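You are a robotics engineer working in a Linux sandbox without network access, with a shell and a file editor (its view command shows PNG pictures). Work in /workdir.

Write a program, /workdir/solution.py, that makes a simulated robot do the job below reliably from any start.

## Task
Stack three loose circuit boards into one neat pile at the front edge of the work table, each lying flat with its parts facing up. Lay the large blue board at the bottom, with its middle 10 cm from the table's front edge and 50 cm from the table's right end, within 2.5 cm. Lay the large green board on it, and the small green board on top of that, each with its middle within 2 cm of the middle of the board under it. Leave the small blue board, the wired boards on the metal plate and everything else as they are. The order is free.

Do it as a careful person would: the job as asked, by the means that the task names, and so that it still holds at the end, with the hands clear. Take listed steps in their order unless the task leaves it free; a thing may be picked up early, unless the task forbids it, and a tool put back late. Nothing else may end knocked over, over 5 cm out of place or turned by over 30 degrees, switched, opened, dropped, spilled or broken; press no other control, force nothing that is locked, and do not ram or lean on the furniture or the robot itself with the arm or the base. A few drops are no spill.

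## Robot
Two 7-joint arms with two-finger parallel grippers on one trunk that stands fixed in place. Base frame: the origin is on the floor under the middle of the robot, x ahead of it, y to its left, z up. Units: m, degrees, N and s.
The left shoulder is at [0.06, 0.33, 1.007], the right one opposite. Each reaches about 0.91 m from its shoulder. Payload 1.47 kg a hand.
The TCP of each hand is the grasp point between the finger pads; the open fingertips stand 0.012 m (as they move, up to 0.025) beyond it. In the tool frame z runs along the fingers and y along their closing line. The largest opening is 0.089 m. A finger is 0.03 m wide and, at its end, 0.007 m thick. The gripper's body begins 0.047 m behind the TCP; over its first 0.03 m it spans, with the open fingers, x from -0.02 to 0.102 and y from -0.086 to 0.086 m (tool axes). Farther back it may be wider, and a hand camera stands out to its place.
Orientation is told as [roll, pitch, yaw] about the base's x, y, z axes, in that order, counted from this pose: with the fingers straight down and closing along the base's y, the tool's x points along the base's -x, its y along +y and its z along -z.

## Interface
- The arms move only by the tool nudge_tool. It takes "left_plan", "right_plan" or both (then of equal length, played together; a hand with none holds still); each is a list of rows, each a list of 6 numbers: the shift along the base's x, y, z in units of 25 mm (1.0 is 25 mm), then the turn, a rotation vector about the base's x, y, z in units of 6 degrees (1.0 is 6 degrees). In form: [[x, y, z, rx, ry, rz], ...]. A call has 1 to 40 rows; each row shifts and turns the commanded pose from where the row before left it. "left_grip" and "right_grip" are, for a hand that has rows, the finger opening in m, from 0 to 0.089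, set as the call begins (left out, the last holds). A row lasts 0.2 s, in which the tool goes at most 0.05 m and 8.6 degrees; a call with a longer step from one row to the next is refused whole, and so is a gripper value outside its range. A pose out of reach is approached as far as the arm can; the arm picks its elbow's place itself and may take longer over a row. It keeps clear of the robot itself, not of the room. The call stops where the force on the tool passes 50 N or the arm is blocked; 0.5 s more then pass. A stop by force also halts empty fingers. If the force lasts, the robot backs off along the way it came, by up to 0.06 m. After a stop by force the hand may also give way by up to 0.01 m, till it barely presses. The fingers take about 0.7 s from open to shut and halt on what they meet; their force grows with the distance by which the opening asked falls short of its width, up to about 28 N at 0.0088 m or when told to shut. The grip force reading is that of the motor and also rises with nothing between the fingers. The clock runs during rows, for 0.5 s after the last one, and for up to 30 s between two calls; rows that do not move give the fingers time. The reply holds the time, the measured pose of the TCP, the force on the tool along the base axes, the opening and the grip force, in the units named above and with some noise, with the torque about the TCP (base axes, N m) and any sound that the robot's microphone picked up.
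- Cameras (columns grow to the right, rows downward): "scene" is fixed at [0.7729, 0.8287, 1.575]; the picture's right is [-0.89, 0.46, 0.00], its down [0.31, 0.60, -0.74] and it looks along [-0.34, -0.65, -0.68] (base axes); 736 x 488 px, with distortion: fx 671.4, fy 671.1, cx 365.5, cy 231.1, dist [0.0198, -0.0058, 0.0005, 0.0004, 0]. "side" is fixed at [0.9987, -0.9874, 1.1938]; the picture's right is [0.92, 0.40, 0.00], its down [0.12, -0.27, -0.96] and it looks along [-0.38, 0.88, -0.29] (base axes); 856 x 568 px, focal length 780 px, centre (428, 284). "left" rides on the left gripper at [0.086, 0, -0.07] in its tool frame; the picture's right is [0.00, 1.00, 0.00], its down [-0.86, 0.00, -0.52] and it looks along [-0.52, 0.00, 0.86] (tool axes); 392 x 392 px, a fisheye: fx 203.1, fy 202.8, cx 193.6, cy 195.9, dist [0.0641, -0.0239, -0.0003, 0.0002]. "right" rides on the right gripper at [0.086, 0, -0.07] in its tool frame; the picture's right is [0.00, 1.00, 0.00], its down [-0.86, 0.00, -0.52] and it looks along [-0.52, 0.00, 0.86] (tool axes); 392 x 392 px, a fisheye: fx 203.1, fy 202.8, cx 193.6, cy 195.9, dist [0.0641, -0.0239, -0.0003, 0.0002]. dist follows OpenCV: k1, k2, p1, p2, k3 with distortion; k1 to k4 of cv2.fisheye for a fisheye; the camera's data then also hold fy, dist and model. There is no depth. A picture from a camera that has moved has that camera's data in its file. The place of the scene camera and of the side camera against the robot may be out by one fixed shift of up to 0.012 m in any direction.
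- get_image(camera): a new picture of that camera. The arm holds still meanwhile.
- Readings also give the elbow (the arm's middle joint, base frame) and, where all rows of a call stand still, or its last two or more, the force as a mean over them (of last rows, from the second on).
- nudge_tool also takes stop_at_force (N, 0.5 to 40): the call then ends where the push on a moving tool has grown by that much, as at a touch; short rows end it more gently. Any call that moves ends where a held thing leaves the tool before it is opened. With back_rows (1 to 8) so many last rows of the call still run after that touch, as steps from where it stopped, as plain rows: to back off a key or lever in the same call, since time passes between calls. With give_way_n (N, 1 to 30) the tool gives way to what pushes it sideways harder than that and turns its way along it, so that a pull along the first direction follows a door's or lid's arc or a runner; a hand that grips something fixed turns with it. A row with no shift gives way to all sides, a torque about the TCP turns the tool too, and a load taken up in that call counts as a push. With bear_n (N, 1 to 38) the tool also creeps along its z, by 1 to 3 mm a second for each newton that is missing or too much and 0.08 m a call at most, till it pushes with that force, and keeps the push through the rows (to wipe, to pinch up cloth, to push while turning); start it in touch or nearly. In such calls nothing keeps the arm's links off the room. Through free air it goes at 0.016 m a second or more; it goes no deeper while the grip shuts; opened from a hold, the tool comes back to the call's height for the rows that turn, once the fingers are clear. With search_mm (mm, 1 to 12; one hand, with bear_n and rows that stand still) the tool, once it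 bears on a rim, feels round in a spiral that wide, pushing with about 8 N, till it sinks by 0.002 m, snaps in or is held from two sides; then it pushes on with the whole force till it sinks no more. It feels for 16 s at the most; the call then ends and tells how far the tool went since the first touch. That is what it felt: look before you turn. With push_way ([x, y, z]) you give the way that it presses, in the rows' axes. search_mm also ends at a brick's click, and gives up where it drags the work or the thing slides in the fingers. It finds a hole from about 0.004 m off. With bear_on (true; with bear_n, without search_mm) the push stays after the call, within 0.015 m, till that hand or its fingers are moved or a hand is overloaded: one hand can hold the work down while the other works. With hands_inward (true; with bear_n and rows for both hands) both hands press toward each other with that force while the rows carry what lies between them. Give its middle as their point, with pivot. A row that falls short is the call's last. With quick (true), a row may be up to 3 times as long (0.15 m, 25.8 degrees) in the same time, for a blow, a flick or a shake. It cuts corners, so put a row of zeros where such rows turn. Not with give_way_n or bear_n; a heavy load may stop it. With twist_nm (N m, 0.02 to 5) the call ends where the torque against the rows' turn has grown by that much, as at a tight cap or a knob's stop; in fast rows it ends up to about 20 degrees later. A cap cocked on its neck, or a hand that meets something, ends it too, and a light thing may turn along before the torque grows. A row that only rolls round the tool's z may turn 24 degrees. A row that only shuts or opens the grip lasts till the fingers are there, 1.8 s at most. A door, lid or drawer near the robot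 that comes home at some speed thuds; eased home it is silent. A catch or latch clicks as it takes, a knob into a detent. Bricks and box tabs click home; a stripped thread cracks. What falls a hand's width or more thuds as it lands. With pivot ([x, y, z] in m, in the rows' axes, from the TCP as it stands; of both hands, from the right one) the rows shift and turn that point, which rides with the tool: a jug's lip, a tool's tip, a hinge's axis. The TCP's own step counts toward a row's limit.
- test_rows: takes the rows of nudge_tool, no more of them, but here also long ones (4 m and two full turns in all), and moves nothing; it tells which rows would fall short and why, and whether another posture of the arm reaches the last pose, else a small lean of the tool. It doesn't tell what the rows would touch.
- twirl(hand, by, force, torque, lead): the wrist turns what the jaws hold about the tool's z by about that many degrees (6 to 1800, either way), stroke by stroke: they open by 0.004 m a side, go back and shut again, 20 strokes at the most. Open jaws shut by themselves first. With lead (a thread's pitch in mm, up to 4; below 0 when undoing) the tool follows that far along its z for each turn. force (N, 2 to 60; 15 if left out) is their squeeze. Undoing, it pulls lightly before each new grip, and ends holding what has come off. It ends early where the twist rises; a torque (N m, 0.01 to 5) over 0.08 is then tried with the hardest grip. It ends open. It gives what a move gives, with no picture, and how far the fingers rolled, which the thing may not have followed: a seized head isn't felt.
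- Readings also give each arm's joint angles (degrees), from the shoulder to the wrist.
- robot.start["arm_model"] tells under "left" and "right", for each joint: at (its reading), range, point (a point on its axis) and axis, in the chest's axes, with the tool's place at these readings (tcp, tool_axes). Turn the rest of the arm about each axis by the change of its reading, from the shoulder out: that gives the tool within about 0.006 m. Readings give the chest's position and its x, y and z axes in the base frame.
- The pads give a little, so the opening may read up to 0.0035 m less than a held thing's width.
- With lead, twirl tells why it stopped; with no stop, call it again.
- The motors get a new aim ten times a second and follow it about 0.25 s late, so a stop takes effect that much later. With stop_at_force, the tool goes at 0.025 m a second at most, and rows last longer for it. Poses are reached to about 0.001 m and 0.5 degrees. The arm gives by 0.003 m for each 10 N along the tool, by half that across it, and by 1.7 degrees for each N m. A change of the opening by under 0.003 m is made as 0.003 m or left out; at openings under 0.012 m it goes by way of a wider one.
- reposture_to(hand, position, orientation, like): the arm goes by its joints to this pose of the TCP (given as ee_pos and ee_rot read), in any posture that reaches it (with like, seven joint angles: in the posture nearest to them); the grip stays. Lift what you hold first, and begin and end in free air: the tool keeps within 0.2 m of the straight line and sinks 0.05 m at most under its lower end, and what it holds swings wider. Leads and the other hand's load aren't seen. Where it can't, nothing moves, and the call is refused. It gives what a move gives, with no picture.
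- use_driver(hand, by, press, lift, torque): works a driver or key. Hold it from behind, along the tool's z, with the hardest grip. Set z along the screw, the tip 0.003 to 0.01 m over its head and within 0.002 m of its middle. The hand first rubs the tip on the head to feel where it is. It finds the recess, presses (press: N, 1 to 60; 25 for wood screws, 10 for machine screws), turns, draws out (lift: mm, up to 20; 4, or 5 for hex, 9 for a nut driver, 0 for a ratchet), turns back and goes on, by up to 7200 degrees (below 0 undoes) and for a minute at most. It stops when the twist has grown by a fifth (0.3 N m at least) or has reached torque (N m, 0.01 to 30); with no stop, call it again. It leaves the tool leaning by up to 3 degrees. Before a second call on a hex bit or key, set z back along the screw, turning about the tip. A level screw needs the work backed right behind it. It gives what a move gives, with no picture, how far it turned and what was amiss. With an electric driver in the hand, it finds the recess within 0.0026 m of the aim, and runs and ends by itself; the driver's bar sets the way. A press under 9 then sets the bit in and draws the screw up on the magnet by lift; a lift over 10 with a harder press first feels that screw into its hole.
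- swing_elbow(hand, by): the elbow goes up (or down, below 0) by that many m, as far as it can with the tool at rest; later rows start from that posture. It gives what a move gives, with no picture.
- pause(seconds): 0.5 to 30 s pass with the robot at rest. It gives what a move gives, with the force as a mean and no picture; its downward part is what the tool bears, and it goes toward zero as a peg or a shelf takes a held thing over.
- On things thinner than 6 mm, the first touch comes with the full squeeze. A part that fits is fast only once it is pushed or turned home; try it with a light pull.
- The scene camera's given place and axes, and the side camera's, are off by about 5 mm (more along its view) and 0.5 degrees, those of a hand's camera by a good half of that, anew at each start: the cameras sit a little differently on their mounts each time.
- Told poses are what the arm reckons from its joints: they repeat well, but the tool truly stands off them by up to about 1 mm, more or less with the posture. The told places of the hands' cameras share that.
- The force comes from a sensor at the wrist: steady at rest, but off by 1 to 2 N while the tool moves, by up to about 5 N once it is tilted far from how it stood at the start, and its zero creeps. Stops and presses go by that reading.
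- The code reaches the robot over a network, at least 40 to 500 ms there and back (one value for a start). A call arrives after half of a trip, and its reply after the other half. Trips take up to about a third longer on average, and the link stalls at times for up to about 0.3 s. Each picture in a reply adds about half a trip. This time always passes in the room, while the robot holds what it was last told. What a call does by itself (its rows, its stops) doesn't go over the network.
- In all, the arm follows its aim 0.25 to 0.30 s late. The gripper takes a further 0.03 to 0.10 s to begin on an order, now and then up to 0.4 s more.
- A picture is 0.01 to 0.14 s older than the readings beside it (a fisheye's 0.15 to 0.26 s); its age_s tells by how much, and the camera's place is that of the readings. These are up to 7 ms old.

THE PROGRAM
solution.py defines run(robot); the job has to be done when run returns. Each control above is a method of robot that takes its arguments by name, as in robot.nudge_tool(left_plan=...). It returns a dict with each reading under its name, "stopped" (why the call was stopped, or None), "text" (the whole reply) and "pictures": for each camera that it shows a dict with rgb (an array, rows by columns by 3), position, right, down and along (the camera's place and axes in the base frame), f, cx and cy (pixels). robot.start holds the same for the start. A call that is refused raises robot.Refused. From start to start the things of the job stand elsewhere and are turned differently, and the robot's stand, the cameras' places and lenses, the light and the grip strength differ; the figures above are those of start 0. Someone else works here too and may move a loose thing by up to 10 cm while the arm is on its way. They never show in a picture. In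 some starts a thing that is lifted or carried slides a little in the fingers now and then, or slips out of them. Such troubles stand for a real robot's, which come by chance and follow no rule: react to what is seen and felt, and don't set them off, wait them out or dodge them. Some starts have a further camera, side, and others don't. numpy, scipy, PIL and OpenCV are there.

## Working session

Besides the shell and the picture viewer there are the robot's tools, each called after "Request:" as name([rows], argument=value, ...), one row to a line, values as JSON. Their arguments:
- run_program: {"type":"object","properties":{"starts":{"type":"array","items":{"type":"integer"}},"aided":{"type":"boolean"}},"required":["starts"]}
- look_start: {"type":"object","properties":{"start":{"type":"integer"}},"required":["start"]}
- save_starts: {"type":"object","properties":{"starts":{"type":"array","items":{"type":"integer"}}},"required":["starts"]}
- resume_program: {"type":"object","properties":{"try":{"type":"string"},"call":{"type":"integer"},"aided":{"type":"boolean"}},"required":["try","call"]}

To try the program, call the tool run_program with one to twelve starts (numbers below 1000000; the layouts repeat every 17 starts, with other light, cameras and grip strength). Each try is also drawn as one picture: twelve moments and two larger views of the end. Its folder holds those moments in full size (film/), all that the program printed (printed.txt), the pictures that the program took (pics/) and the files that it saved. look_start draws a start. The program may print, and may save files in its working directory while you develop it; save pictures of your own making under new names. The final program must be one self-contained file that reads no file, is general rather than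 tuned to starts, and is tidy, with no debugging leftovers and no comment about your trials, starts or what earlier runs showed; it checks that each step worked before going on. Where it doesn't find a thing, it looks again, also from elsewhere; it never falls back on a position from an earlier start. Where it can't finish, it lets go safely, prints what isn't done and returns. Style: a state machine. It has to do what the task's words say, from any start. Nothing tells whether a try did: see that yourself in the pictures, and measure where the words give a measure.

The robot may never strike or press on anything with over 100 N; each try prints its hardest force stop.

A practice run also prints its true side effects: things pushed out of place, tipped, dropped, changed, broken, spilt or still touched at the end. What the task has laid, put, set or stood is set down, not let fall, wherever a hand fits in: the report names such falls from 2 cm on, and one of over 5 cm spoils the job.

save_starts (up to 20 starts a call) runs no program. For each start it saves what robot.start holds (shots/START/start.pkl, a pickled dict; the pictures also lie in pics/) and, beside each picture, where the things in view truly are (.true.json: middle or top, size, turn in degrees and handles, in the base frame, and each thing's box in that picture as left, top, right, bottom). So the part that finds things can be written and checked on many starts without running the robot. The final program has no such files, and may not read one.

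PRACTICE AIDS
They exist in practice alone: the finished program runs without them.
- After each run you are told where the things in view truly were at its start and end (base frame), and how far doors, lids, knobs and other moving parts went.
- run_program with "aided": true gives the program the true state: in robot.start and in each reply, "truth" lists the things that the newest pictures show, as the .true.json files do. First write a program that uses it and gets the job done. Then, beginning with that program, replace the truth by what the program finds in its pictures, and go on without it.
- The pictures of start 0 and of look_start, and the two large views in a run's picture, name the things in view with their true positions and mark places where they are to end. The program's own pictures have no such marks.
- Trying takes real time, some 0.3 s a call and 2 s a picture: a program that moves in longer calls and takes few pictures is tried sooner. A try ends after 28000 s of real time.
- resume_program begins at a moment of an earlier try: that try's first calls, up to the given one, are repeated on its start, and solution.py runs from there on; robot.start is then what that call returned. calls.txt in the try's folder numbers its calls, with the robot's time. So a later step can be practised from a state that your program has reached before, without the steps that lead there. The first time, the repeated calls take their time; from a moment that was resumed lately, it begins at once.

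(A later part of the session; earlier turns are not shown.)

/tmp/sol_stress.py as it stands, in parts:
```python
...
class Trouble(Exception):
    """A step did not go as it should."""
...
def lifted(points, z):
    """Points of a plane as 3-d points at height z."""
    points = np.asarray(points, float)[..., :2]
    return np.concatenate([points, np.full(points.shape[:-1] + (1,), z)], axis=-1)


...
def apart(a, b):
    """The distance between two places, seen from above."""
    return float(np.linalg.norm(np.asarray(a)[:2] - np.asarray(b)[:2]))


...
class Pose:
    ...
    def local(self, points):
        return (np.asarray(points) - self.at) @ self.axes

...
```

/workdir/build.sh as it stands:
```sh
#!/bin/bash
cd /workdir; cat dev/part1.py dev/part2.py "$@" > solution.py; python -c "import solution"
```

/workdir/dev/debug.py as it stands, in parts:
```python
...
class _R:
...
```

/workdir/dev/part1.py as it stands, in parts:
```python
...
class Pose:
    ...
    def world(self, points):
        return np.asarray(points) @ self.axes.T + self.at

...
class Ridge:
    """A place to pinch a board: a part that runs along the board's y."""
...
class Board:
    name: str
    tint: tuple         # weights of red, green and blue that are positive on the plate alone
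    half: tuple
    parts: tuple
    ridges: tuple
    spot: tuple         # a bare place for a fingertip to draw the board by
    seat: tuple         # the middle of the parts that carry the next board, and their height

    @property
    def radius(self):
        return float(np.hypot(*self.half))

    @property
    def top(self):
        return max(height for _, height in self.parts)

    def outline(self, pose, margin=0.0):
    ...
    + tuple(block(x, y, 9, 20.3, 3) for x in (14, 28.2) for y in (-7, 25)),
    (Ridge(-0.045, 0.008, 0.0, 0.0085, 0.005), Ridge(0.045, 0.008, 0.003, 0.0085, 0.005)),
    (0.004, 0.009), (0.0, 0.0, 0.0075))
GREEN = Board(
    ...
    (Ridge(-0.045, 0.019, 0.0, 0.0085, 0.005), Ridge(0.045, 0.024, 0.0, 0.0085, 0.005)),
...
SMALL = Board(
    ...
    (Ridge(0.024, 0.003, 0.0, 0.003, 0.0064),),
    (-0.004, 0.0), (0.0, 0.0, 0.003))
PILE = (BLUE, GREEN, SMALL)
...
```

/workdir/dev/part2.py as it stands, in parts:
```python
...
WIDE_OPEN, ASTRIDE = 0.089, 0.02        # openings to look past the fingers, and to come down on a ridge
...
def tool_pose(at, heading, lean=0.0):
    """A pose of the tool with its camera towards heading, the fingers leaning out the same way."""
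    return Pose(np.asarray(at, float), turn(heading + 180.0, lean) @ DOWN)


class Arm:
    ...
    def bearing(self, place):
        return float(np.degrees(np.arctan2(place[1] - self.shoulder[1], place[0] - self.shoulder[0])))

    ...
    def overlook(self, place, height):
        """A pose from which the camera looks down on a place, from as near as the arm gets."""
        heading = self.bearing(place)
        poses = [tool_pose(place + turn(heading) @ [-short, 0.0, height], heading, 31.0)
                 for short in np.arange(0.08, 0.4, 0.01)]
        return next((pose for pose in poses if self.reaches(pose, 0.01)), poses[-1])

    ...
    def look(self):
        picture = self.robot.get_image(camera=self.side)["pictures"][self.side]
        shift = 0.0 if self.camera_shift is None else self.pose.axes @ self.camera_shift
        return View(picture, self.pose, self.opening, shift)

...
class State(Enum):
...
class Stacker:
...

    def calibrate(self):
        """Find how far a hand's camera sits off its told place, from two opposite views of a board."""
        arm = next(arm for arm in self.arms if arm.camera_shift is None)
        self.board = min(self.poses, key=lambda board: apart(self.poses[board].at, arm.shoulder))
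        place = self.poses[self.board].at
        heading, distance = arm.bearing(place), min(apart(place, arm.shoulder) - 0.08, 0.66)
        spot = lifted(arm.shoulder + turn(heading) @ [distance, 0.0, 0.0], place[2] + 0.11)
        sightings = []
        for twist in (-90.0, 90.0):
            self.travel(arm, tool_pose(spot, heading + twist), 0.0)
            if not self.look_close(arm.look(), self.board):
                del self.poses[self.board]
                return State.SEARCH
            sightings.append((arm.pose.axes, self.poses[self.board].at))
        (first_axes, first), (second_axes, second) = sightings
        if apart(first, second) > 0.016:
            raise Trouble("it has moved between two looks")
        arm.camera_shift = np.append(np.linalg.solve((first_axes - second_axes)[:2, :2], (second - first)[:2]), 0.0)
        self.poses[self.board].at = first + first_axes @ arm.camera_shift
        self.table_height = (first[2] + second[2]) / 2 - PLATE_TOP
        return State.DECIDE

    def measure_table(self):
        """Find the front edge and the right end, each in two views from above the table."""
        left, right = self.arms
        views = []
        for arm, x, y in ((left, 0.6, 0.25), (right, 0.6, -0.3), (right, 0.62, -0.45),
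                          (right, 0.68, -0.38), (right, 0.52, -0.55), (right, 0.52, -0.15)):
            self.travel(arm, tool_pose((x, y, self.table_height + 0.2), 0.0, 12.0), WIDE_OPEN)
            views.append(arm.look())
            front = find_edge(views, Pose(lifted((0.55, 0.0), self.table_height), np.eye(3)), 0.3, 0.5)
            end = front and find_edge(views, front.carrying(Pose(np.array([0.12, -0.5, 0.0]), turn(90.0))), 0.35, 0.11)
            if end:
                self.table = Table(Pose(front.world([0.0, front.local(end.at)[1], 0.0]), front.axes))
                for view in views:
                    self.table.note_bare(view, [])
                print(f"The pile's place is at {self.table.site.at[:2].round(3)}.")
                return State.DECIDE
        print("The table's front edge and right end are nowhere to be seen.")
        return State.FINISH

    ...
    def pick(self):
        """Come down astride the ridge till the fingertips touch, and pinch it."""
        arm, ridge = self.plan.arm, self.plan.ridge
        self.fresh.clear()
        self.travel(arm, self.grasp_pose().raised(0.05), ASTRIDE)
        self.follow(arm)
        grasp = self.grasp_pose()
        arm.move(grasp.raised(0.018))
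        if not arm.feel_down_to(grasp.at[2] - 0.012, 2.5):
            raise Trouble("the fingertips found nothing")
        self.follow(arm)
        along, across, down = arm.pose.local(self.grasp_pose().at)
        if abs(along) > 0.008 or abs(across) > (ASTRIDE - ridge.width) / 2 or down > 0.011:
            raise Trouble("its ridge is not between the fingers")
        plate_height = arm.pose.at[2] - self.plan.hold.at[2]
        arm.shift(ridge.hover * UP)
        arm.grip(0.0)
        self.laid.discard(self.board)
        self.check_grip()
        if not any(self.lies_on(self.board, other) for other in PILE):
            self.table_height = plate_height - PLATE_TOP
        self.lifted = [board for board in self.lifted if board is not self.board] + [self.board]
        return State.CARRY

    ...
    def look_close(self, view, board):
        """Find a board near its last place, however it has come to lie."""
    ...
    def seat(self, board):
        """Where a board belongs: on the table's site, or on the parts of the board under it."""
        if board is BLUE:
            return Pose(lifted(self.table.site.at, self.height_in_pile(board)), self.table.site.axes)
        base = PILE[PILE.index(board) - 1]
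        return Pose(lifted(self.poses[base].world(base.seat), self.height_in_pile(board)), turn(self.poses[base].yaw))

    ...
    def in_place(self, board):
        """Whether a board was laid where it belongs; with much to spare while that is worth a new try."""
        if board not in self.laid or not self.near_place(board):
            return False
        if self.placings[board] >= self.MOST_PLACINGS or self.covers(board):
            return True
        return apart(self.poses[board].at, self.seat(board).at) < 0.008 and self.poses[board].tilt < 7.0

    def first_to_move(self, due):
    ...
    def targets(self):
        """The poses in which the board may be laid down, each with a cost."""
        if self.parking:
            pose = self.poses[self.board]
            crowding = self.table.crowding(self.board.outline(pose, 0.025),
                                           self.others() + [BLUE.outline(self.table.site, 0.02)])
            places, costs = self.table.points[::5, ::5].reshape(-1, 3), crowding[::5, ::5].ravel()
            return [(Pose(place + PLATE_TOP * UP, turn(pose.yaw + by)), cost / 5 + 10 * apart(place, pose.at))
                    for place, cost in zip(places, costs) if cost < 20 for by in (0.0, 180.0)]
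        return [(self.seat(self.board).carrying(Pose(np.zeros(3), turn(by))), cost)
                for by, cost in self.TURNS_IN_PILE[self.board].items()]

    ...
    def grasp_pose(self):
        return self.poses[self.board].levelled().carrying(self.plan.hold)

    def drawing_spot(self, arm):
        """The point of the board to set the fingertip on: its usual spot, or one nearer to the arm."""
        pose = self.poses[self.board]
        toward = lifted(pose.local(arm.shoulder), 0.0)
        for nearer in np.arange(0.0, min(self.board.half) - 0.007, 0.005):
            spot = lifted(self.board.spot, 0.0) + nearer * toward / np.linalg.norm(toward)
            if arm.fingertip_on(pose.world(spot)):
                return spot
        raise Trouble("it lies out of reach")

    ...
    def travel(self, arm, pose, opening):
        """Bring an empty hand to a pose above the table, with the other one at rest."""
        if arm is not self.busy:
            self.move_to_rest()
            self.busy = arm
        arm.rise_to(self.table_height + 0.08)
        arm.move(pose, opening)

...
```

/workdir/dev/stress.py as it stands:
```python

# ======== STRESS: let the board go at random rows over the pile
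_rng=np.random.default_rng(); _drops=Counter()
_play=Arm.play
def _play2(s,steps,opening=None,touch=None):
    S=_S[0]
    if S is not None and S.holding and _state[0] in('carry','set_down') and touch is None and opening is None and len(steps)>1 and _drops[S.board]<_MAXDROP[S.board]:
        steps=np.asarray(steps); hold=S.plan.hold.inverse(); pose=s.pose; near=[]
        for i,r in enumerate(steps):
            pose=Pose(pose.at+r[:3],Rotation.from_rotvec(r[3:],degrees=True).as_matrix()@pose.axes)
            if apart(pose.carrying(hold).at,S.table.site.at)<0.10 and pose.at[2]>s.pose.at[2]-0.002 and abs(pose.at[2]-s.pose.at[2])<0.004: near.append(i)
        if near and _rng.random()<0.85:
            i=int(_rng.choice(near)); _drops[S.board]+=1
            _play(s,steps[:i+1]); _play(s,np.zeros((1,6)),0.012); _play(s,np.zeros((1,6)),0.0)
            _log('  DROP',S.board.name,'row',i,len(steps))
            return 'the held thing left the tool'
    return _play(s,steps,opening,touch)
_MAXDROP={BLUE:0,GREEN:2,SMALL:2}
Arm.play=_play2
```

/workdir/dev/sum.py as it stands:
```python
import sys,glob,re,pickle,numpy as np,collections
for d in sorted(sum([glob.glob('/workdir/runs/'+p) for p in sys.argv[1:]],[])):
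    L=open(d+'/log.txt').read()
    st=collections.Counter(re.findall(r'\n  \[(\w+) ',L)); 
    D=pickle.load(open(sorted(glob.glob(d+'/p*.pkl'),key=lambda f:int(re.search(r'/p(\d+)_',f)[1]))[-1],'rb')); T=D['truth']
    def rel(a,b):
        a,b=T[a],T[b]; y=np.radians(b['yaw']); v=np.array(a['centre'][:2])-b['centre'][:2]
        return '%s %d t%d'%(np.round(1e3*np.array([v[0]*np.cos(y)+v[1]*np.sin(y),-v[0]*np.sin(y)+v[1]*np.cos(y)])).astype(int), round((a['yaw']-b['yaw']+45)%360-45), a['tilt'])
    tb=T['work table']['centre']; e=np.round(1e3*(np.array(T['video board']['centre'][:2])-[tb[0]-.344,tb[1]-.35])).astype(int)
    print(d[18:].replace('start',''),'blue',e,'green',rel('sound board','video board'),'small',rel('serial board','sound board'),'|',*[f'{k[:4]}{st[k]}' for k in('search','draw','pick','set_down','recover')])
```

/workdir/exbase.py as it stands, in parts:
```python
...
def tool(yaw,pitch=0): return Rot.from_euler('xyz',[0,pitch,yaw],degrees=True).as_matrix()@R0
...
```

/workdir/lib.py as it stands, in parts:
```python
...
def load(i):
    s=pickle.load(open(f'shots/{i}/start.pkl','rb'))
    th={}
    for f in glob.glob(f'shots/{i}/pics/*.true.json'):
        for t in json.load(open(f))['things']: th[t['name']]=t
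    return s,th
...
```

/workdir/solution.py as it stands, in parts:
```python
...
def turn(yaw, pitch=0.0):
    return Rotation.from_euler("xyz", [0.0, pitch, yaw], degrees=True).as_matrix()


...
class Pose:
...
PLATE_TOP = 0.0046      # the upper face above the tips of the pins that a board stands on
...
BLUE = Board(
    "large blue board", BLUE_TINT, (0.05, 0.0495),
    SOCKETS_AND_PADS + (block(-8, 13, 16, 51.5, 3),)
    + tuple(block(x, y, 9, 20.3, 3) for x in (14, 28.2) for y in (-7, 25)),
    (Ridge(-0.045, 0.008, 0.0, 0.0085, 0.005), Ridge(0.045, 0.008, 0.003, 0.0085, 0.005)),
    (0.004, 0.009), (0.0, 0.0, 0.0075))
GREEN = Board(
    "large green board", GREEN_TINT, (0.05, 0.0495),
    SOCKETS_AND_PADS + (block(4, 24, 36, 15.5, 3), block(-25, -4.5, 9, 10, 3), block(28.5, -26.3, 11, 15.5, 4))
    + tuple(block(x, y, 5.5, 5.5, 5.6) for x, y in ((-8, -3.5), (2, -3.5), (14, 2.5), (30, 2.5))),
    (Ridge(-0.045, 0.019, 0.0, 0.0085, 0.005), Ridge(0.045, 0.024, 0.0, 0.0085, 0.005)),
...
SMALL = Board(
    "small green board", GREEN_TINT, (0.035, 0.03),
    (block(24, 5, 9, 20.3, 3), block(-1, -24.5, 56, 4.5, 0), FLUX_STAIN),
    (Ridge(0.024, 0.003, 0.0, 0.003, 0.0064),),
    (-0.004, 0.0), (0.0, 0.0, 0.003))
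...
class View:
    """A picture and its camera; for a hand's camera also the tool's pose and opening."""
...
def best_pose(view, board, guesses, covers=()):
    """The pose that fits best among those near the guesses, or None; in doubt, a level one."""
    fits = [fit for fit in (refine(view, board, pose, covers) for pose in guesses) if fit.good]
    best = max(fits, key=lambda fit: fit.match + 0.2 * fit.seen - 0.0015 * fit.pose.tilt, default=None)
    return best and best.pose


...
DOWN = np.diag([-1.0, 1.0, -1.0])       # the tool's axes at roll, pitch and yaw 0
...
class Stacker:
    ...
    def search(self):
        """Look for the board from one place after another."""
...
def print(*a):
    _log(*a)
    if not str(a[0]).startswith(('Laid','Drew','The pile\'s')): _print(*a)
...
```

```bash
cd /workdir && ./build.sh && cat > dev/t_cal.py <<'E'
import sys,os,glob,pickle,re,collections; sys.path.insert(0,'/workdir'); os.chdir('/workdir')
from solution import *
from multiprocessing import Pool
N={'video board':BLUE,'sound board':GREEN,'serial board':SMALL}
def raw(f):
    d=pickle.load(open(f,'rb')); h=os.path.basename(f).split('_')[1]
    L=d['last']; tool=Pose(np.array(L[h+'_ee_pos']),Rotation.from_euler('xyz',L[h+'_ee_rot'],degrees=True).as_matrix()@DOWN)
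    v=View(d['pic'],tool,L[h+'_width'])
    n=[k for k in N if N[k].name==d['board']][0]; b=N[n]; t=d['truth'][n]
    if t['tilt']>1: return None
    true=np.array([*t['centre'][:2],t['foot_top_z'][0]+PLATE_TOP])
    p=best_pose(v,b,[Pose(true+[0,0,dz],turn(t['yaw'])) for dz in(0,-.006)])
    if p is None or p.tilt>3: return None
    return dict(f=f,h=h,state=f.split('_')[-1][:4],n=n,R=tool.axes,p=p.at,true=true)
def run(d):
    cv2.setNumThreads(1)
    fs=sorted(glob.glob(d+'/p*.pkl'),key=lambda f:int(re.search(r'/p(\d+)_',f)[1]))[:45]
    return [r for r in (raw(f) for f in fs if 'measure' not in f and 'search' not in f) if r]
if __name__=='__main__':
    ds=sorted(sum([glob.glob('runs/'+p) for p in sys.argv[1:]],[]))
    pickle.dump(dict(zip(ds,Pool(2).map(run,ds))),open('/tmp/cal.pkl','wb'))
E
time OMP_NUM_THREADS=1 OPENBLAS_NUM_THREADS=1 python dev/t_cal.py '00[789]*' '011*'
cat > dev/t_cal2.py <<'E'
import pickle,numpy as np,collections
D=pickle.load(open('/tmp/cal.pkl','rb')); E=collections.defaultdict(list)
for d,rs in D.items():
    for h in('left','right'):
        r=[x for x in rs if x['h']==h]; c=[x for x in r if x['state']=='cali'][-2:]
        if len(c)<2: continue
        i=[x for x in r if x['state']=='insp' and x['n']==c[0]['n'] and np.abs(x['true']-c[0]['true']).max()<.0015][:1]
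        if not i: continue
        s2=np.append(np.linalg.solve((c[0]['R']-c[1]['R'])[:2,:2],(c[1]['p']-c[0]['p'])[:2]),0)
        V=c+i
        A=np.vstack([np.hstack([x['R'],-np.eye(3)]) for x in V]); b=-np.concatenate([x['p'] for x in V]); w=np.tile([1,1,.3],3)
        s3=np.linalg.lstsq(A*w[:,None],b*w,rcond=None)[0][:3]
        st=s2+[0,0,np.mean([x['p'][2]-x['true'][2]+.0015 for x in c])]
        for k,s in(('xy',s2),('3view',s3),('touch',st)):
            for x in r:
                if x is i[0]: continue
                E[x['state'],k].append(1e3*(x['p']+x['R']@s-x['true']))
for k in sorted(E):
    a=np.array(E[k]); e=np.hypot(a[:,0],a[:,1]); print('%s %-6s n%3d xy med %.1f p90 %.1f max %.1f mean'%(*k,len(a),np.median(e),np.percentile(e,90),e.max()),a.mean(0).round(1),'sd',a.std(0).round(1))
E
python dev/t_cal2.py
```

```text
cali 3view  n130 xy med 1.3 p90 2.3 max 3.9 mean [ 0.7 -0.2 -3.2] sd [0.9 1.  1.9]
cali touch  n130 xy med 1.3 p90 2.3 max 3.4 mean [ 0.7 -0.2 -1.5] sd [0.9 1.  0.9]
cali xy     n130 xy med 1.3 p90 2.3 max 3.4 mean [ 0.7 -0.2 -4.1] sd [0.9 1.  2.9]
carr 3view  n264 xy med 1.2 p90 2.1 max 3.8 mean [ 0.2 -0.  -1.6] sd [1.  1.  1.4]
carr touch  n264 xy med 1.2 p90 2.2 max 3.8 mean [ 0.2  0.  -0.1] sd [1.  1.  1.4]
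carr xy     n264 xy med 1.2 p90 2.2 max 3.8 mean [ 0.2  0.  -2.6] sd [1. 1. 3.]
draw 3view  n 38 xy med 1.1 p90 1.8 max 2.2 mean [-0.2 -0.2 -2.9] sd [0.8 0.9 1.2]
draw touch  n 38 xy med 1.5 p90 2.4 max 3.3 mean [-0.8 -0.3 -2. ] sd [0.9 1.  1. ]
draw xy     n 38 xy med 2.0 p90 3.4 max 5.0 mean [ 0.4  0.2 -3.6] sd [2.1 1.  3. ]
insp 3view  n214 xy med 1.2 p90 2.3 max 4.1 mean [ 0.4  0.2 -3.4] sd [0.9 1.1 2.3]
insp touch  n214 xy med 1.3 p90 2.4 max 4.1 mean [-0.2  0.2 -2.3] sd [1.  1.2 2.4]
insp xy     n214 xy med 2.0 p90 3.4 max 5.1 mean [ 1.1  0.4 -4.5] sd [1.5 1.3 2.7]
pick 3view  n282 xy med 1.1 p90 2.0 max 5.0 mean [ 0.2 -0.1 -2.2] sd [0.9 1.  1.5]
pick touch  n282 xy med 1.1 p90 2.1 max 4.9 mean [ 0.2 -0.  -0.6] sd [0.9 1.1 1.5]
pick xy     n282 xy med 1.1 p90 2.1 max 4.9 mean [ 0.2 -0.  -3.3] sd [0.9 1.1 3. ]
real	0m46.144s
user	1m28.246s
sys	0m1.389s
```

```bash
cd /workdir && python - <<'E'
p='dev/part2.py'; s=open(p).read()
def rep(a,b):
    global s
    assert s.count(a)==1,(s.count(a),a)
    s=s.replace(a,b)
old=s[s.index("    def calibrate(self)"):s.index("    def measure_table(self)")]
rep(old,'''    def calibrate(self):
        """Find how far a hand's camera sits off its told place, from views of a board from three sides."""
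        arm = next(arm for arm in self.arms if arm.camera_shift is None)
        self.board = min(self.poses, key=lambda board: apart(self.poses[board].at, arm.shoulder))
        place = self.poses[self.board].at
        heading, distance = arm.bearing(place), min(apart(place, arm.shoulder) - 0.08, 0.66)
        spot = lifted(arm.shoulder + turn(heading) @ [distance, 0.0, 0.0], place[2] + 0.11)
        ahead = (arm.overlook(place, 0.11), WIDE_OPEN)
        equations, sightings = [], []
        for pose, opening in (ahead, (tool_pose(spot, heading - 90.0), 0.0), (tool_pose(spot, heading + 90.0), 0.0), ahead):
            self.travel(arm, pose, opening)
            if not self.look_close(arm.look(), self.board):
                del self.poses[self.board]
                return State.SEARCH
            equations.append(np.hstack([np.eye(3), -arm.pose.axes]))
            sightings.append(self.poses[self.board].at)
        if apart(sightings[0], sightings[-1]) > 0.004 or apart(sightings[0], place) > 0.05:
            raise Trouble("it has moved meanwhile")
        weights = np.tile([1.0, 1.0, 0.3], len(sightings))
        solution = np.linalg.lstsq(np.vstack(equations) * weights[:, None], np.ravel(sightings) * weights, rcond=None)[0]
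        self.poses[self.board].at, arm.camera_shift = solution[:3], solution[3:]
        self.table_height = solution[2] - PLATE_TOP
        return State.DECIDE

''')
rep('''        along, across, down = arm.pose.local(self.grasp_pose().at)
        if abs(along) > 0.008 or abs(across) > (ASTRIDE - ridge.width) / 2 or down > 0.011:
''','''        along, across, _ = arm.pose.local(self.grasp_pose().at)
        if abs(along) > 0.008 or abs(across) > (ASTRIDE - ridge.width) / 2:
''')
open(p,'w').write(s)
E
./build.sh dev/debug.py dev/stress.py
```

```text
(no output)
```

Request:
run_program(starts=[126,130,132,134,135,136,137,138], aided=true)

```text
start 126: the program ran to its end; ended at 383 s after 207 calls; force stops 0; side effects: none; picture: runs/014_start126/film.png
truly, at the start (base frame, m): video board middle [0.636, 0.182, 0.767], turned 44.0 degrees; work table middle [0.944, 0.3, 0.38], turned -90.0 degrees; sound board middle [0.649, -0.293, 0.767], turned -48.0 degrees; serial board middle [0.751, -0.04, 0.764], turned 35.0 degrees; flux brush middle [0.768, -0.26, 0.766], turned -90.0 degrees; dead logic chip middle [0.795, -0.37, 0.768], turned -95.0 degrees; scrap tray middle [0.795, -0.39, 0.77], turned -90.0 degrees; dead logic chip middle [0.797, -0.39, 0.768], turned -89.0 degrees; dead logic chip middle [0.799, -0.41, 0.768], turned -83.0 degrees; glass dish middle [0.81, -0.49, 0.772], turned -90.0 degrees
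truly, at the end (base frame, m): video board middle [0.6, -0.051, 0.767], turned 0.0 degrees; work table middle [0.944, 0.3, 0.38], turned -90.0 degrees; sound board middle [0.598, -0.052, 0.779], turned 1.0 degrees; serial board middle [0.6, -0.051, 0.786], turned 90.0 degrees; flux brush middle [0.768, -0.26, 0.766], turned -90.0 degrees; dead logic chip middle [0.795, -0.37, 0.768], turned -95.0 degrees; scrap tray middle [0.795, -0.39, 0.77], turned -90.0 degrees; dead logic chip middle [0.797, -0.39, 0.768], turned -89.0 degrees; dead logic chip middle [0.799, -0.41, 0.768], turned -83.0 degrees; glass dish middle [0.81, -0.49, 0.772], turned -90.0 degrees
CARRY, large blue board: it is not in the fingers
PICK, large blue board: it is no longer where it was
CARRY, large green board: the held thing left the tool
CARRY, large green board: the held thing left the tool
CARRY, small green board: it is not in the fingers
CARRY, small green board: it is not in the fingers
The three boards are stacked.

start 130: the program ran to its end; ended at 529 s after 276 calls; force stops 0; side effects: none; picture: runs/014_start130/film.png
truly, at the start (base frame, m): video board middle [0.726, 0.264, 0.767], turned -35.0 degrees; work table middle [0.994, 0.4, 0.38], turned -90.0 degrees; sound board middle [0.715, -0.24, 0.767], turned 26.0 degrees; serial board middle [0.8, -0.02, 0.764], turned -80.0 degrees
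truly, at the end (base frame, m): video board middle [0.652, 0.05, 0.767], turned 1.0 degrees; work table middle [0.994, 0.4, 0.38], turned -90.0 degrees; sound board middle [0.653, 0.051, 0.779], turned 2.0 degrees; serial board middle [0.654, 0.05, 0.786], turned -88.0 degrees
CARRY, large blue board: it is not in the fingers
CARRY, large green board: the held thing left the tool
PICK, large green board: it is not in the fingers
PICK, large green board: it is not in the fingers
PICK, large green board: it is not in the fingers
PICK, large green board: it is not in the fingers
The pile has moved; putting the large green board back.
CARRY, large green board: it is not in the fingers
CARRY, large green board: it is not in the fingers
DRAW, small green board: it is no longer where it was
CARRY, small green board: it is not in the fingers
SET_DOWN, small green board: it is not in the fingers
The three boards are stacked.

start 132: the program ran to its end; ended at 313 s after 190 calls; force stops 0; side effects: none; picture: runs/014_start132/film.png
truly, at the start (base frame, m): video board middle [0.657, 0.208, 0.767], turned -126.0 degrees; work table middle [0.944, 0.35, 0.38], turned -90.0 degrees; sound board middle [0.623, -0.258, 0.767], turned -102.0 degrees; serial board middle [0.761, -0.043, 0.764], turned 1.0 degrees; orange jumper wire middle [0.859, 0.25, 0.849]; long white jumper wire middle [0.877, 0.281, 0.864]; pink jumper wire middle [0.879, 0.277, 0.859]; cream debug wire middle [0.836, 0.181, 0.782]; debug probe middle [0.778, 0.096, 0.764], turned -90.0 degrees; green debug wire middle [0.84, 0.178, 0.785]; small logic chip middle [0.904, 0.242, 0.886], turned -90.0 degrees; blue debug wire middle [0.839, 0.18, 0.78]; purple debug wire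 middle [0.842, 0.177, 0.778]; red jumper wire middle [0.944, 0.244, 0.916]; yellow jumper wire middle [0.941, 0.3, 0.942]; interface board middle [0.939, 0.275, 0.889], turned -90.0 degrees
truly, at the end (base frame, m): video board middle [0.6, -0.002, 0.767], turned 180.0 degrees; work table middle [0.944, 0.35, 0.38], turned -90.0 degrees; sound board middle [0.6, -0.002, 0.779], turned 180.0 degrees; serial board middle [0.598, -0.001, 0.786], turned 0.0 degrees; dead logic chip middle [0.799, -0.36, 0.768], turned -83.0 degrees; scrap tray middle [0.795, -0.34, 0.77], turned -90.0 degrees; dead logic chip middle [0.797, -0.34, 0.768], turned -89.0 degrees; dead logic chip middle [0.795, -0.32, 0.768], turned -95.0 degrees; flux brush middle [0.768, -0.21, 0.766], turned -90.0 degrees; glass dish middle [0.81, -0.44, 0.772], turned -90.0 degrees
PICK, large blue board: it is no longer where it was
SET_DOWN, large green board: it is not in the fingers
CARRY, large green board: it is not in the fingers
CARRY, small green board: it is not in the fingers
CARRY, small green board: it is not in the fingers
The three boards are stacked.

start 134: the program ran to its end; ended at 366 s after 196 calls; force stops 0; side effects: none; picture: runs/014_start134/film.png
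truly, at the start (base frame, m): video board middle [0.658, 0.265, 0.767], turned -122.0 degrees; work table middle [0.944, 0.4, 0.38], turned -90.0 degrees; sound board middle [0.643, -0.2, 0.767], turned 36.0 degrees; serial board middle [0.756, 0.06, 0.764], turned 179.0 degrees; flux brush middle [0.768, -0.16, 0.766], turned -90.0 degrees; dead logic chip middle [0.795, -0.27, 0.768], turned -95.0 degrees; dead logic chip middle [0.797, -0.29, 0.768], turned -89.0 degrees; scrap tray middle [0.795, -0.29, 0.77], turned -90.0 degrees; dead logic chip middle [0.799, -0.31, 0.768], turned -83.0 degrees; glass dish middle [0.81, -0.39, 0.772], turned -90.0 degrees; adapter board middle [0.88, -0.33, 0.765], turned -82.0 degrees; debug probe middle [0.778, 0.146, 0.764], turned -90.0 degrees; orange jumper wire middle [0.859, 0.3, 0.849]; iron cord middle [0.949, -0.189, 0.768]
truly, at the end (base frame, m): video board middle [0.601, 0.05, 0.767], turned 180.0 degrees; work table middle [0.944, 0.4, 0.38], turned -90.0 degrees; sound board middle [0.602, 0.05, 0.779], turned 0.0 degrees; serial board middle [0.605, 0.049, 0.786], turned -179.0 degrees; dead logic chip middle [0.799, -0.31, 0.768], turned -83.0 degrees; glass dish middle [0.81, -0.39, 0.772], turned -90.0 degrees; scrap tray middle [0.795, -0.29, 0.77], turned -90.0 degrees; dead logic chip middle [0.797, -0.29, 0.768], turned -89.0 degrees; dead logic chip middle [0.795, -0.27, 0.768], turned -95.0 degrees; flux brush middle [0.768, -0.16, 0.766], turned -90.0 degrees
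CARRY, large green board: the held thing left the tool
CARRY, large green board: it is not in the fingers
CARRY, small green board: it is not in the fingers
CARRY, small green board: it is not in the fingers
PICK, small green board: it is not in the fingers
CARRY, small green board: it is not in the fingers
The three boards are stacked.

start 135: the program ran to its end; ended at 395 s after 246 calls; force stops 0; side effects: none; picture: runs/014_start135/film.png
truly, at the start (base frame, m): video board middle [0.63, 0.229, 0.767], turned 154.0 degrees; work table middle [0.944, 0.35, 0.38], turned -90.0 degrees; sound board middle [0.633, -0.258, 0.767], turned -172.0 degrees; serial board middle [0.754, -0.012, 0.764], turned -94.0 degrees; debug probe middle [0.778, 0.096, 0.764], turned -90.0 degrees; orange jumper wire middle [0.859, 0.25, 0.849]; cream debug wire middle [0.836, 0.181, 0.782]; green debug wire middle [0.84, 0.178, 0.785]; blue debug wire middle [0.839, 0.18, 0.78]; long white jumper wire middle [0.877, 0.281, 0.864]; purple debug wire middle [0.842, 0.177, 0.778]; pink jumper wire middle [0.879, 0.277, 0.859]; flux brush middle [0.768, -0.21, 0.766], turned -90.0 degrees; small logic chip middle [0.904, 0.242, 0.886], turned -90.0 degrees
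truly, at the end (base frame, m): video board middle [0.603, 0.0, 0.767], turned -179.0 degrees; work table middle [0.944, 0.35, 0.38], turned -90.0 degrees; sound board middle [0.602, 0.0, 0.779], turned -179.0 degrees; serial board middle [0.6, 0.0, 0.786], turned -90.0 degrees; dead logic chip middle [0.799, -0.36, 0.768], turned -83.0 degrees; scrap tray middle [0.795, -0.34, 0.77], turned -90.0 degrees; dead logic chip middle [0.797, -0.34, 0.768], turned -89.0 degrees; dead logic chip middle [0.795, -0.32, 0.768], turned -95.0 degrees; flux brush middle [0.768, -0.21, 0.766], turned -90.0 degrees; glass dish middle [0.81, -0.44, 0.772], turned -90.0 degrees
CARRY, large blue board: it is not in the fingers
CARRY, large blue board: it is not in the fingers
CARRY, large green board: it is not in the fingers
SET_DOWN, large green board: it is not in the fingers
CARRY, small green board: it is not in the fingers
CARRY, small green board: it is not in the fingers
CARRY, small green board: it is not in the fingers
The three boards are stacked.

start 136: the program ran to its end; ended at 549 s after 311 calls; force stops 0; side effects: none; picture: runs/014_start136/film.png
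truly, at the start (base frame, m): video board middle [0.716, 0.29, 0.767], turned 121.0 degrees; work table middle [0.994, 0.4, 0.38], turned -90.0 degrees; sound board middle [0.722, -0.168, 0.767], turned -107.0 degrees; serial board middle [0.8, -0.02, 0.764], turned -80.0 degrees; flux brush middle [0.818, -0.16, 0.766], turned -90.0 degrees
truly, at the end (base frame, m): video board middle [0.65, 0.052, 0.767], turned -1.0 degrees; work table middle [0.994, 0.4, 0.38], turned -90.0 degrees; sound board middle [0.649, 0.046, 0.779], turned -179.0 degrees; serial board middle [0.648, 0.05, 0.786], turned -90.0 degrees
CARRY, large green board: it is not in the fingers
CARRY, large green board: it is not in the fingers
CARRY, small green board: it is not in the fingers
CARRY, small green board: it is not in the fingers
PICK, small green board: it is not in the fingers
PICK, small green board: it is no longer where it was
PICK, small green board: it is not in the fingers
The three boards are stacked.

start 137: the program ran to its end; ended at 361 s after 218 calls; force stops 0; side effects: none; picture: runs/014_start137/film.png
truly, at the start (base frame, m): video board middle [0.756, 0.256, 0.767], turned -87.0 degrees; work table middle [1.044, 0.35, 0.38], turned -90.0 degrees; sound board middle [0.718, -0.24, 0.767], turned 96.0 degrees; serial board middle [0.85, -0.07, 0.764], turned -80.0 degrees; flux brush middle [0.868, -0.21, 0.766], turned -90.0 degrees; dead logic chip middle [0.895, -0.32, 0.768], turned -95.0 degrees; scrap tray middle [0.895, -0.34, 0.77], turned -90.0 degrees; dead logic chip middle [0.897, -0.34, 0.768], turned -89.0 degrees; dead logic chip middle [0.899, -0.36, 0.768], turned -83.0 degrees; glass dish middle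 [0.91, -0.44, 0.772], turned -90.0 degrees; debug probe middle [0.878, 0.096, 0.764], turned -90.0 degrees
truly, at the end (base frame, m): video board middle [0.702, 0.002, 0.767], turned 180.0 degrees; work table middle [1.044, 0.35, 0.38], turned -90.0 degrees; sound board middle [0.703, 0.001, 0.779], turned -180.0 degrees; serial board middle [0.699, 0.004, 0.786], turned -180.0 degrees
PICK, large blue board: it is no longer where it was
CARRY, large green board: it is not in the fingers
CARRY, large green board: it is not in the fingers
CARRY, small green board: it is not in the fingers
CARRY, small green board: it is not in the fingers
The three boards are stacked.

start 138: the program ran to its end; ended at 346 s after 194 calls; force stops 0; side effects: none; picture: runs/014_start138/film.png
truly, at the start (base frame, m): video board middle [0.734, 0.193, 0.767], turned -150.0 degrees; work table middle [1.044, 0.3, 0.38], turned -90.0 degrees; sound board middle [0.78, -0.267, 0.767], turned -17.0 degrees; serial board middle [0.865, -0.059, 0.764], turned 78.0 degrees
truly, at the end (base frame, m): video board middle [0.7, -0.051, 0.767], turned 180.0 degrees; work table middle [1.044, 0.3, 0.38], turned -90.0 degrees; sound board middle [0.7, -0.051, 0.779], turned 0.0 degrees; serial board middle [0.704, -0.048, 0.786], turned 86.0 degrees
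CARRY, large blue board: it is not in the fingers
CARRY, large blue board: it is not in the fingers
CARRY, large green board: it is not in the fingers
SET_DOWN, large green board: it is not in the fingers
CARRY, small green board: it is not in the fingers
The three boards are stacked.
```

```bash
cd /workdir && python dev/sum.py '014*'; grep -h '\[calib' runs/014*/log.txt | cut -c1-170 | awk 'NR%2==0'
```

```text
126 blue [ 0 -1] green [-2 -1] 1 t0 small [2 1] 89 t5 | sear0 draw1 pick9 set_3 reco6
130 blue [2 0] green [1 1] 1 t0 small [ 1 -1] 270 t0 | sear0 draw2 pick14 set_5 reco11
132 blue [ 0 -2] green [0 0] 0 t0 small [ 2 -1] 180 t0 | sear0 draw1 pick8 set_4 reco5
134 blue [1 0] green [-1  0] 180 t0 small [ 3 -1] 181 t0 | sear0 draw1 pick9 set_3 reco6
135 blue [3 0] green [1 0] 0 t0 small [2 0] 89 t5 | sear0 draw2 pick10 set_4 reco7
136 blue [0 2] green [-1 -6] 182 t1 small [ 1 -4] 89 t1 | sear0 draw3 pick13 set_6 reco7
137 blue [2 2] green [-1  1] 0 t0 small [ 4 -3] 0 t0 | sear0 draw3 pick8 set_3 reco5
138 blue [ 0 -1] green [0 0] 180 t0 small [4 3] 86 t5 | sear0 draw2 pick7 set_3 reco5
  [calibrate r p8 58s] sou [ 0.65  -0.294  0.762] y-47 t0.9 | err [ 1. -1.] true t0 z[0.76, 0.773] shift [[-3.7, 2.2], [3.6, 3.8]] h 0.7574
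  [calibrate r p8 57s] sou [ 0.715 -0.24   0.762] y26 t0.5 | err [0. 0.] true t0 z[0.76, 0.773] shift [[-0.5, 6.0], [-0.4, 2.3]] h 0.7571
  [calibrate r p8 53s] sou [ 0.623 -0.258  0.76 ] y-102 t0.0 | err [-0. -0.] true t0 z[0.76, 0.773] shift [[4.3, 0.3], [0.3, -0.8]] h 0.7559
  [calibrate r p8 59s] sou [ 0.644 -0.2    0.761] y36 t0.0 | err [1. 0.] true t0 z[0.76, 0.773] shift [[-1.1, 2.3], [-3.6, 3.7]] h 0.7563
  [calibrate r p8 54s] sou [ 0.634 -0.258  0.762] y-172 t1.3 | err [ 1. -0.] true t0 z[0.76, 0.773] shift [[-2.0, -1.8], [0.4, -2.8]] h 0.7570
  [calibrate r p8 56s] sou [ 0.722 -0.169  0.762] y-107 t0.0 | err [-0. -1.] true t0 z[0.76, 0.773] shift [[-0.5, 0.3], [1.2, -1.4]] h 0.7569
  [calibrate r p8 56s] sou [ 0.718 -0.239  0.763] y95 t0.7 | err [0. 1.] true t0 z[0.76, 0.773] shift [[-1.1, 2.0], [4.2, 2.1]] h 0.7584
  [calibrate r p8 58s] sou [ 0.78  -0.268  0.762] y-18 t0.4 | err [ 0. -1.] true t0 z[0.76, 0.773] shift [[2.4, 2.4], [3.2, -1.2]] h 0.7578
```

```bash
cd /workdir && grep -E '^  \[|^[A-Z]|DROP|rest' runs/014_start130/log.txt | grep -v -E 'recover' | awk '/DROP large green/{f=1} f' | head -28 | cut -c1-125;  grep -E '^  \[|^[A-Z]|DROP|rest' runs/014_start136/log.txt | grep -v -E 'recover' | awk '/DROP small/{f++} f>1' | head -30 | cut -c1-125
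```

```text
  DROP large green board row 7 11
  [carry r p26 164s] sou [0.661 0.028 0.784] y9 t1.1 | err [-0.  0.] true t12 z[0.759, 0.797]
CARRY, large green board: the held thing left the tool
  rest large green board 19.0 table 0.7584
  [inspect r p27 175s] sou [0.665 0.027 0.771] y5 t6.6 | err [1. 0.] true t8 z[0.76, 0.791]
  [pick l p29 192s] sou [0.664 0.027 0.772] y5 t7.5 | err [-1. -1.] true t9 z[0.76, 0.793]
PICK, large green board: it is not in the fingers
  [inspect l p30 198s] sou [0.665 0.028 0.774] y5 t7.8 | err [1. 1.] true t8 z[0.76, 0.791]
  [pick l p32 213s] sou [0.665 0.03  0.774] y5 t7.8 | err [1. 1.] true t11 z[0.761, 0.795]
PICK, large green board: it is not in the fingers
  [inspect l p33 220s] sou [0.665 0.028 0.774] y5 t7.8 | err [ 1. -0.] true t7 z[0.76, 0.791]
  [pick r p35 238s] sou [0.665 0.028 0.771] y5 t7.4 | err [2. 0.] true t11 z[0.761, 0.795]
PICK, large green board: it is not in the fingers
  [inspect r p36 243s] sou [0.664 0.028 0.771] y4 t6.9 | err [1. 1.] true t7 z[0.76, 0.791]
  [pick l p38 263s] sou [0.664 0.027 0.772] y4 t7.2 | err [-0. -1.] true t9 z[0.76, 0.793]
PICK, large green board: it is not in the fingers
  [inspect l p39 269s] sou [0.662 0.025 0.773] y1 t6.8 | err [2. 0.] true t7 z[0.76, 0.79]
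  [pick l p41 291s] sou [0.661 0.026 0.772] y1 t7.0 | err [1. 2.] true t20 z[0.761, 0.81]
The pile has moved; putting the large green board back.
  DROP large green board row 1 3
  [carry l p43 299s] sou [0.661 0.026 0.784] y1 t0.3 | err [1. 0.] true t7 z[0.76, 0.79]
CARRY, large green board: it is not in the fingers
  [inspect l p44 306s] sou [0.662 0.027 0.773] y1 t6.2 | err [2. 1.] true t7 z[0.76, 0.79]
  [pick r p46 324s] sou [0.661 0.027 0.771] y0 t7.0 | err [0. 1.] true t7 z[0.76, 0.79]
  [carry r p47 329s] sou [ 0.651 -0.101  0.785] y0 t0.2 | err [ 1. -6.] true t0 z[0.76, 0.773]
CARRY, large green board: it is not in the fingers
  [inspect r p48 334s] sou [ 0.65  -0.095  0.762] y1 t0.7 | err [ 0. -0.] true t0 z[0.76, 0.773]
  [inspect l p49 341s] vid [0.653 0.05  0.763] y1 t0.0 | err [1. 0.] true t0 z[0.76, 0.773]
  DROP small green board row 9 12
  [carry r p64 419s] ser [0.653 0.038 0.798] y-90 t0.2 | err [1. 2.] true t5 z[0.777, 0.792]
CARRY, small green board: it is not in the fingers
  [inspect r p65 423s] ser [0.651 0.036 0.785] y-89 t0.0 | err [-1. -0.] true t5 z[0.777, 0.792]
  [pick l p67 440s] ser [0.653 0.034 0.783] y-88 t18.3 | err [2. 7.] true t21 z[0.768, 0.801]
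PICK, small green board: it is not in the fingers
  [inspect l p68 444s] ser [0.652 0.028 0.775] y-84 t1.2 | err [ 1. -1.] true t5 z[0.777, 0.791]
  [pick l p70 455s] ser [0.65  0.028 0.78 ] y-83 t5.0 | err [-2.  1.] true t23 z[0.765, 0.799]
PICK, small green board: it is no longer where it was
  [inspect l p71 460s] ser [0.652 0.027 0.775] y-83 t0.0 | err [ 1. -1.] true t5 z[0.777, 0.791]
  [pick l p73 473s] ser [0.65  0.028 0.781] y-82 t4.9 | err [1. 8.] true t23 z[0.762, 0.799]
PICK, small green board: it is not in the fingers
  [inspect l p74 478s] ser [0.65  0.013 0.771] y-78 t7.3 | err [ 1. -1.] true t12 z[0.771, 0.793]
Drew the small green board by 0.08 m.
  [draw l p75 510s] ser [ 0.65  -0.072  0.771] y-77 t19.7 | err [-0. -2.] true t0 z[0.76, 0.767]
  [inspect r p76 518s] ser [ 0.65  -0.07   0.761] y-83 t0.4 | err [-0. -0.] true t0 z[0.76, 0.767]
  [pick r p78 530s] ser [ 0.65  -0.07   0.762] y-83 t0.6 | err [ 0. -0.] true t0 z[0.76, 0.767]
  [carry r p80 534s] ser [0.645 0.048 0.796] y-89 t0.7 | err [-1. -1.] true t0 z[0.794, 0.801]
  rest small green board -0.3 table 0.7585
Laid the small green board down at [0.646 0.048].
  [set_down r p80 542s] ser [0.646 0.048 0.785] y-89 t0.0 | err [-2. -2.] true t1 z[0.782, 0.79]
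  [inspect r p81 545s] ser [0.647 0.05  0.785] y-90 t0.0 | err [-1. -0.] true t1 z[0.782, 0.79]
The three boards are stacked.
  [finish r p81 549s] vid [0.65  0.049 0.76 ] y-1 t0.8 | err [-0. -3.] true t0 z[0.76, 0.773] sou [0.649 0.046 0.775] y-179 t
```

```bash
cd /workdir && python - <<'E'
def rep(a,b):
    global s
    assert s.count(a)==1,(s.count(a),a)
    s=s.replace(a,b)
p='dev/part1.py'; s=open(p).read()
rep('''    spot: tuple         # a bare place for a fingertip to draw the board by
    seat: tuple         # the middle of the parts that carry the next board, and their height
''','''    spot: tuple         # a bare place for a fingertip to draw the board by
    seat: tuple         # the middle of the parts that carry the next board, and their height
    balance: tuple      # the point that has to lie over the seat of the board under it
''')
rep('''    (Ridge(-0.045, 0.008, 0.0, 0.0085, 0.005), Ridge(0.045, 0.008, 0.003, 0.0085, 0.005)),
    (0.004, 0.009), (0.0, 0.0, 0.0075))''','''    (Ridge(-0.045, 0.008, 0.0, 0.0085, 0.005), Ridge(0.045, 0.008, 0.003, 0.0085, 0.005)),
    spot=(0.004, 0.009, 0.0), seat=(0.0, 0.0, 0.0075), balance=(0.0, 0.0, 0.0))''')
rep('''    (-0.015, 0.009), (0.003, -0.002, 0.0055))''','''    spot=(-0.015, 0.009, 0.0), seat=(0.003, -0.002, 0.0055), balance=(0.0, 0.0, 0.0))''')
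rep('''    (-0.004, 0.0), (0.0, 0.0, 0.003))''','''    spot=(-0.004, 0.0, 0.0), seat=(0.0, 0.0, 0.003), balance=(0.002, 0.0, 0.0))''')
open(p,'w').write(s)
p='dev/part2.py'; s=open(p).read()
rep('''        return apart(self.poses[board].at, self.seat(board).at) < 0.008 and self.poses[board].tilt < 7.0
''','''        pose = self.poses[board]
        return apart(pose.world(board.balance), self.seat(board).at) < 0.007 and pose.tilt < 7.0
''')
rep('''Pose(np.zeros(3), turn(by))), cost)''','''Pose(-turn(by) @ self.board.balance, turn(by))), cost)''')
rep('''spot = lifted(self.board.spot, 0.0) + nearer''','''spot = self.board.spot + nearer''')
open(p,'w').write(s)
E
cat > dev/scen.py <<'E'

# ======== SCENARIOS, chosen by the layout
_rng=np.random.default_rng(); _done=set()
def _scenario(robot): return _SCEN[int(round(abs(robot.start['left_ee_pos'][1])*1e4+abs(robot.start['right_ee_pos'][0])*1e4))%len(_SCEN)]
def _moved(at_board,boards):
    a=_rng.uniform(-1.9,1.9); d=_rng.uniform(.035,.08)*np.array([0.5*np.cos(a),np.sin(a),0]); d[0]=min(d[0],0.02)
    mt,pk=Stacker.measure_table,Stacker.pick
    def m(s):
        r=mt(s); s.table.site.at=s.table.site.at+d; return r
    def p(s):
        if s.board is at_board and 'm' not in _done and not s.parking:
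            _done.add('m'); s.table.site.at=s.table.site.at-d; s.plan.target.at=s.plan.target.at-d
            for b in boards: s.poses[b].at=s.poses[b].at-d
            print('SCENARIO moved',at_board.name,d.round(3))
        return pk(s)
    Stacker.measure_table,Stacker.pick=m,p
def s_blind(r):
    print('SCENARIO blind'); sv=Stacker.scene_view
    def v(s):
        x=sv(s); x.rgb=x.rgb*0+90; return x
    Stacker.scene_view=v
def s_moved1(r): _moved(GREEN,[BLUE])
def s_moved2(r): _moved(SMALL,[BLUE,GREEN])
def s_intruder(r):
    b=(GREEN,SMALL)[int(_rng.integers(2))]; d=np.array([_rng.uniform(-.02,.02),_rng.uniform(-.06,.03),0]); print('SCENARIO intruder',b.name,d.round(3))
    class P(Stacker):
        def first_to_move(s,due): return b,True
        def targets(s): return [(Pose(s.table.site.at+d,turn(y)),0.0) for y in range(int(_rng.integers(60)),360,60)]
        def set_down(s): Stacker.set_down(s); return State.FINISH
    P(r).run()
def run(robot):
    r=_R(robot); _scenario(robot)(r); Stacker(r).run()
E
echo '_SCEN=[s_blind,s_moved1,s_moved2,s_intruder]' > dev/s_all.py; ./build.sh dev/debug.py dev/scen.py dev/s_all.py; python - <<'E'
import pickle
for s in range(17):
    S=pickle.load(open(f'/workdir/shots/{s}/start.pkl','rb')); print(s,int(round(abs(S['left_ee_pos'][1])*1e4+abs(S['right_ee_pos'][0])*1e4))%4,end='; ')
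E
```

```text
0 1; 1 3; 2 3; 3 3; 4 2; 5 2; 6 1; 7 0; 8 2; 9 3; 10 1; 11 2; 12 1; 13 0; 14 3; 15 1; 16 2; 
```

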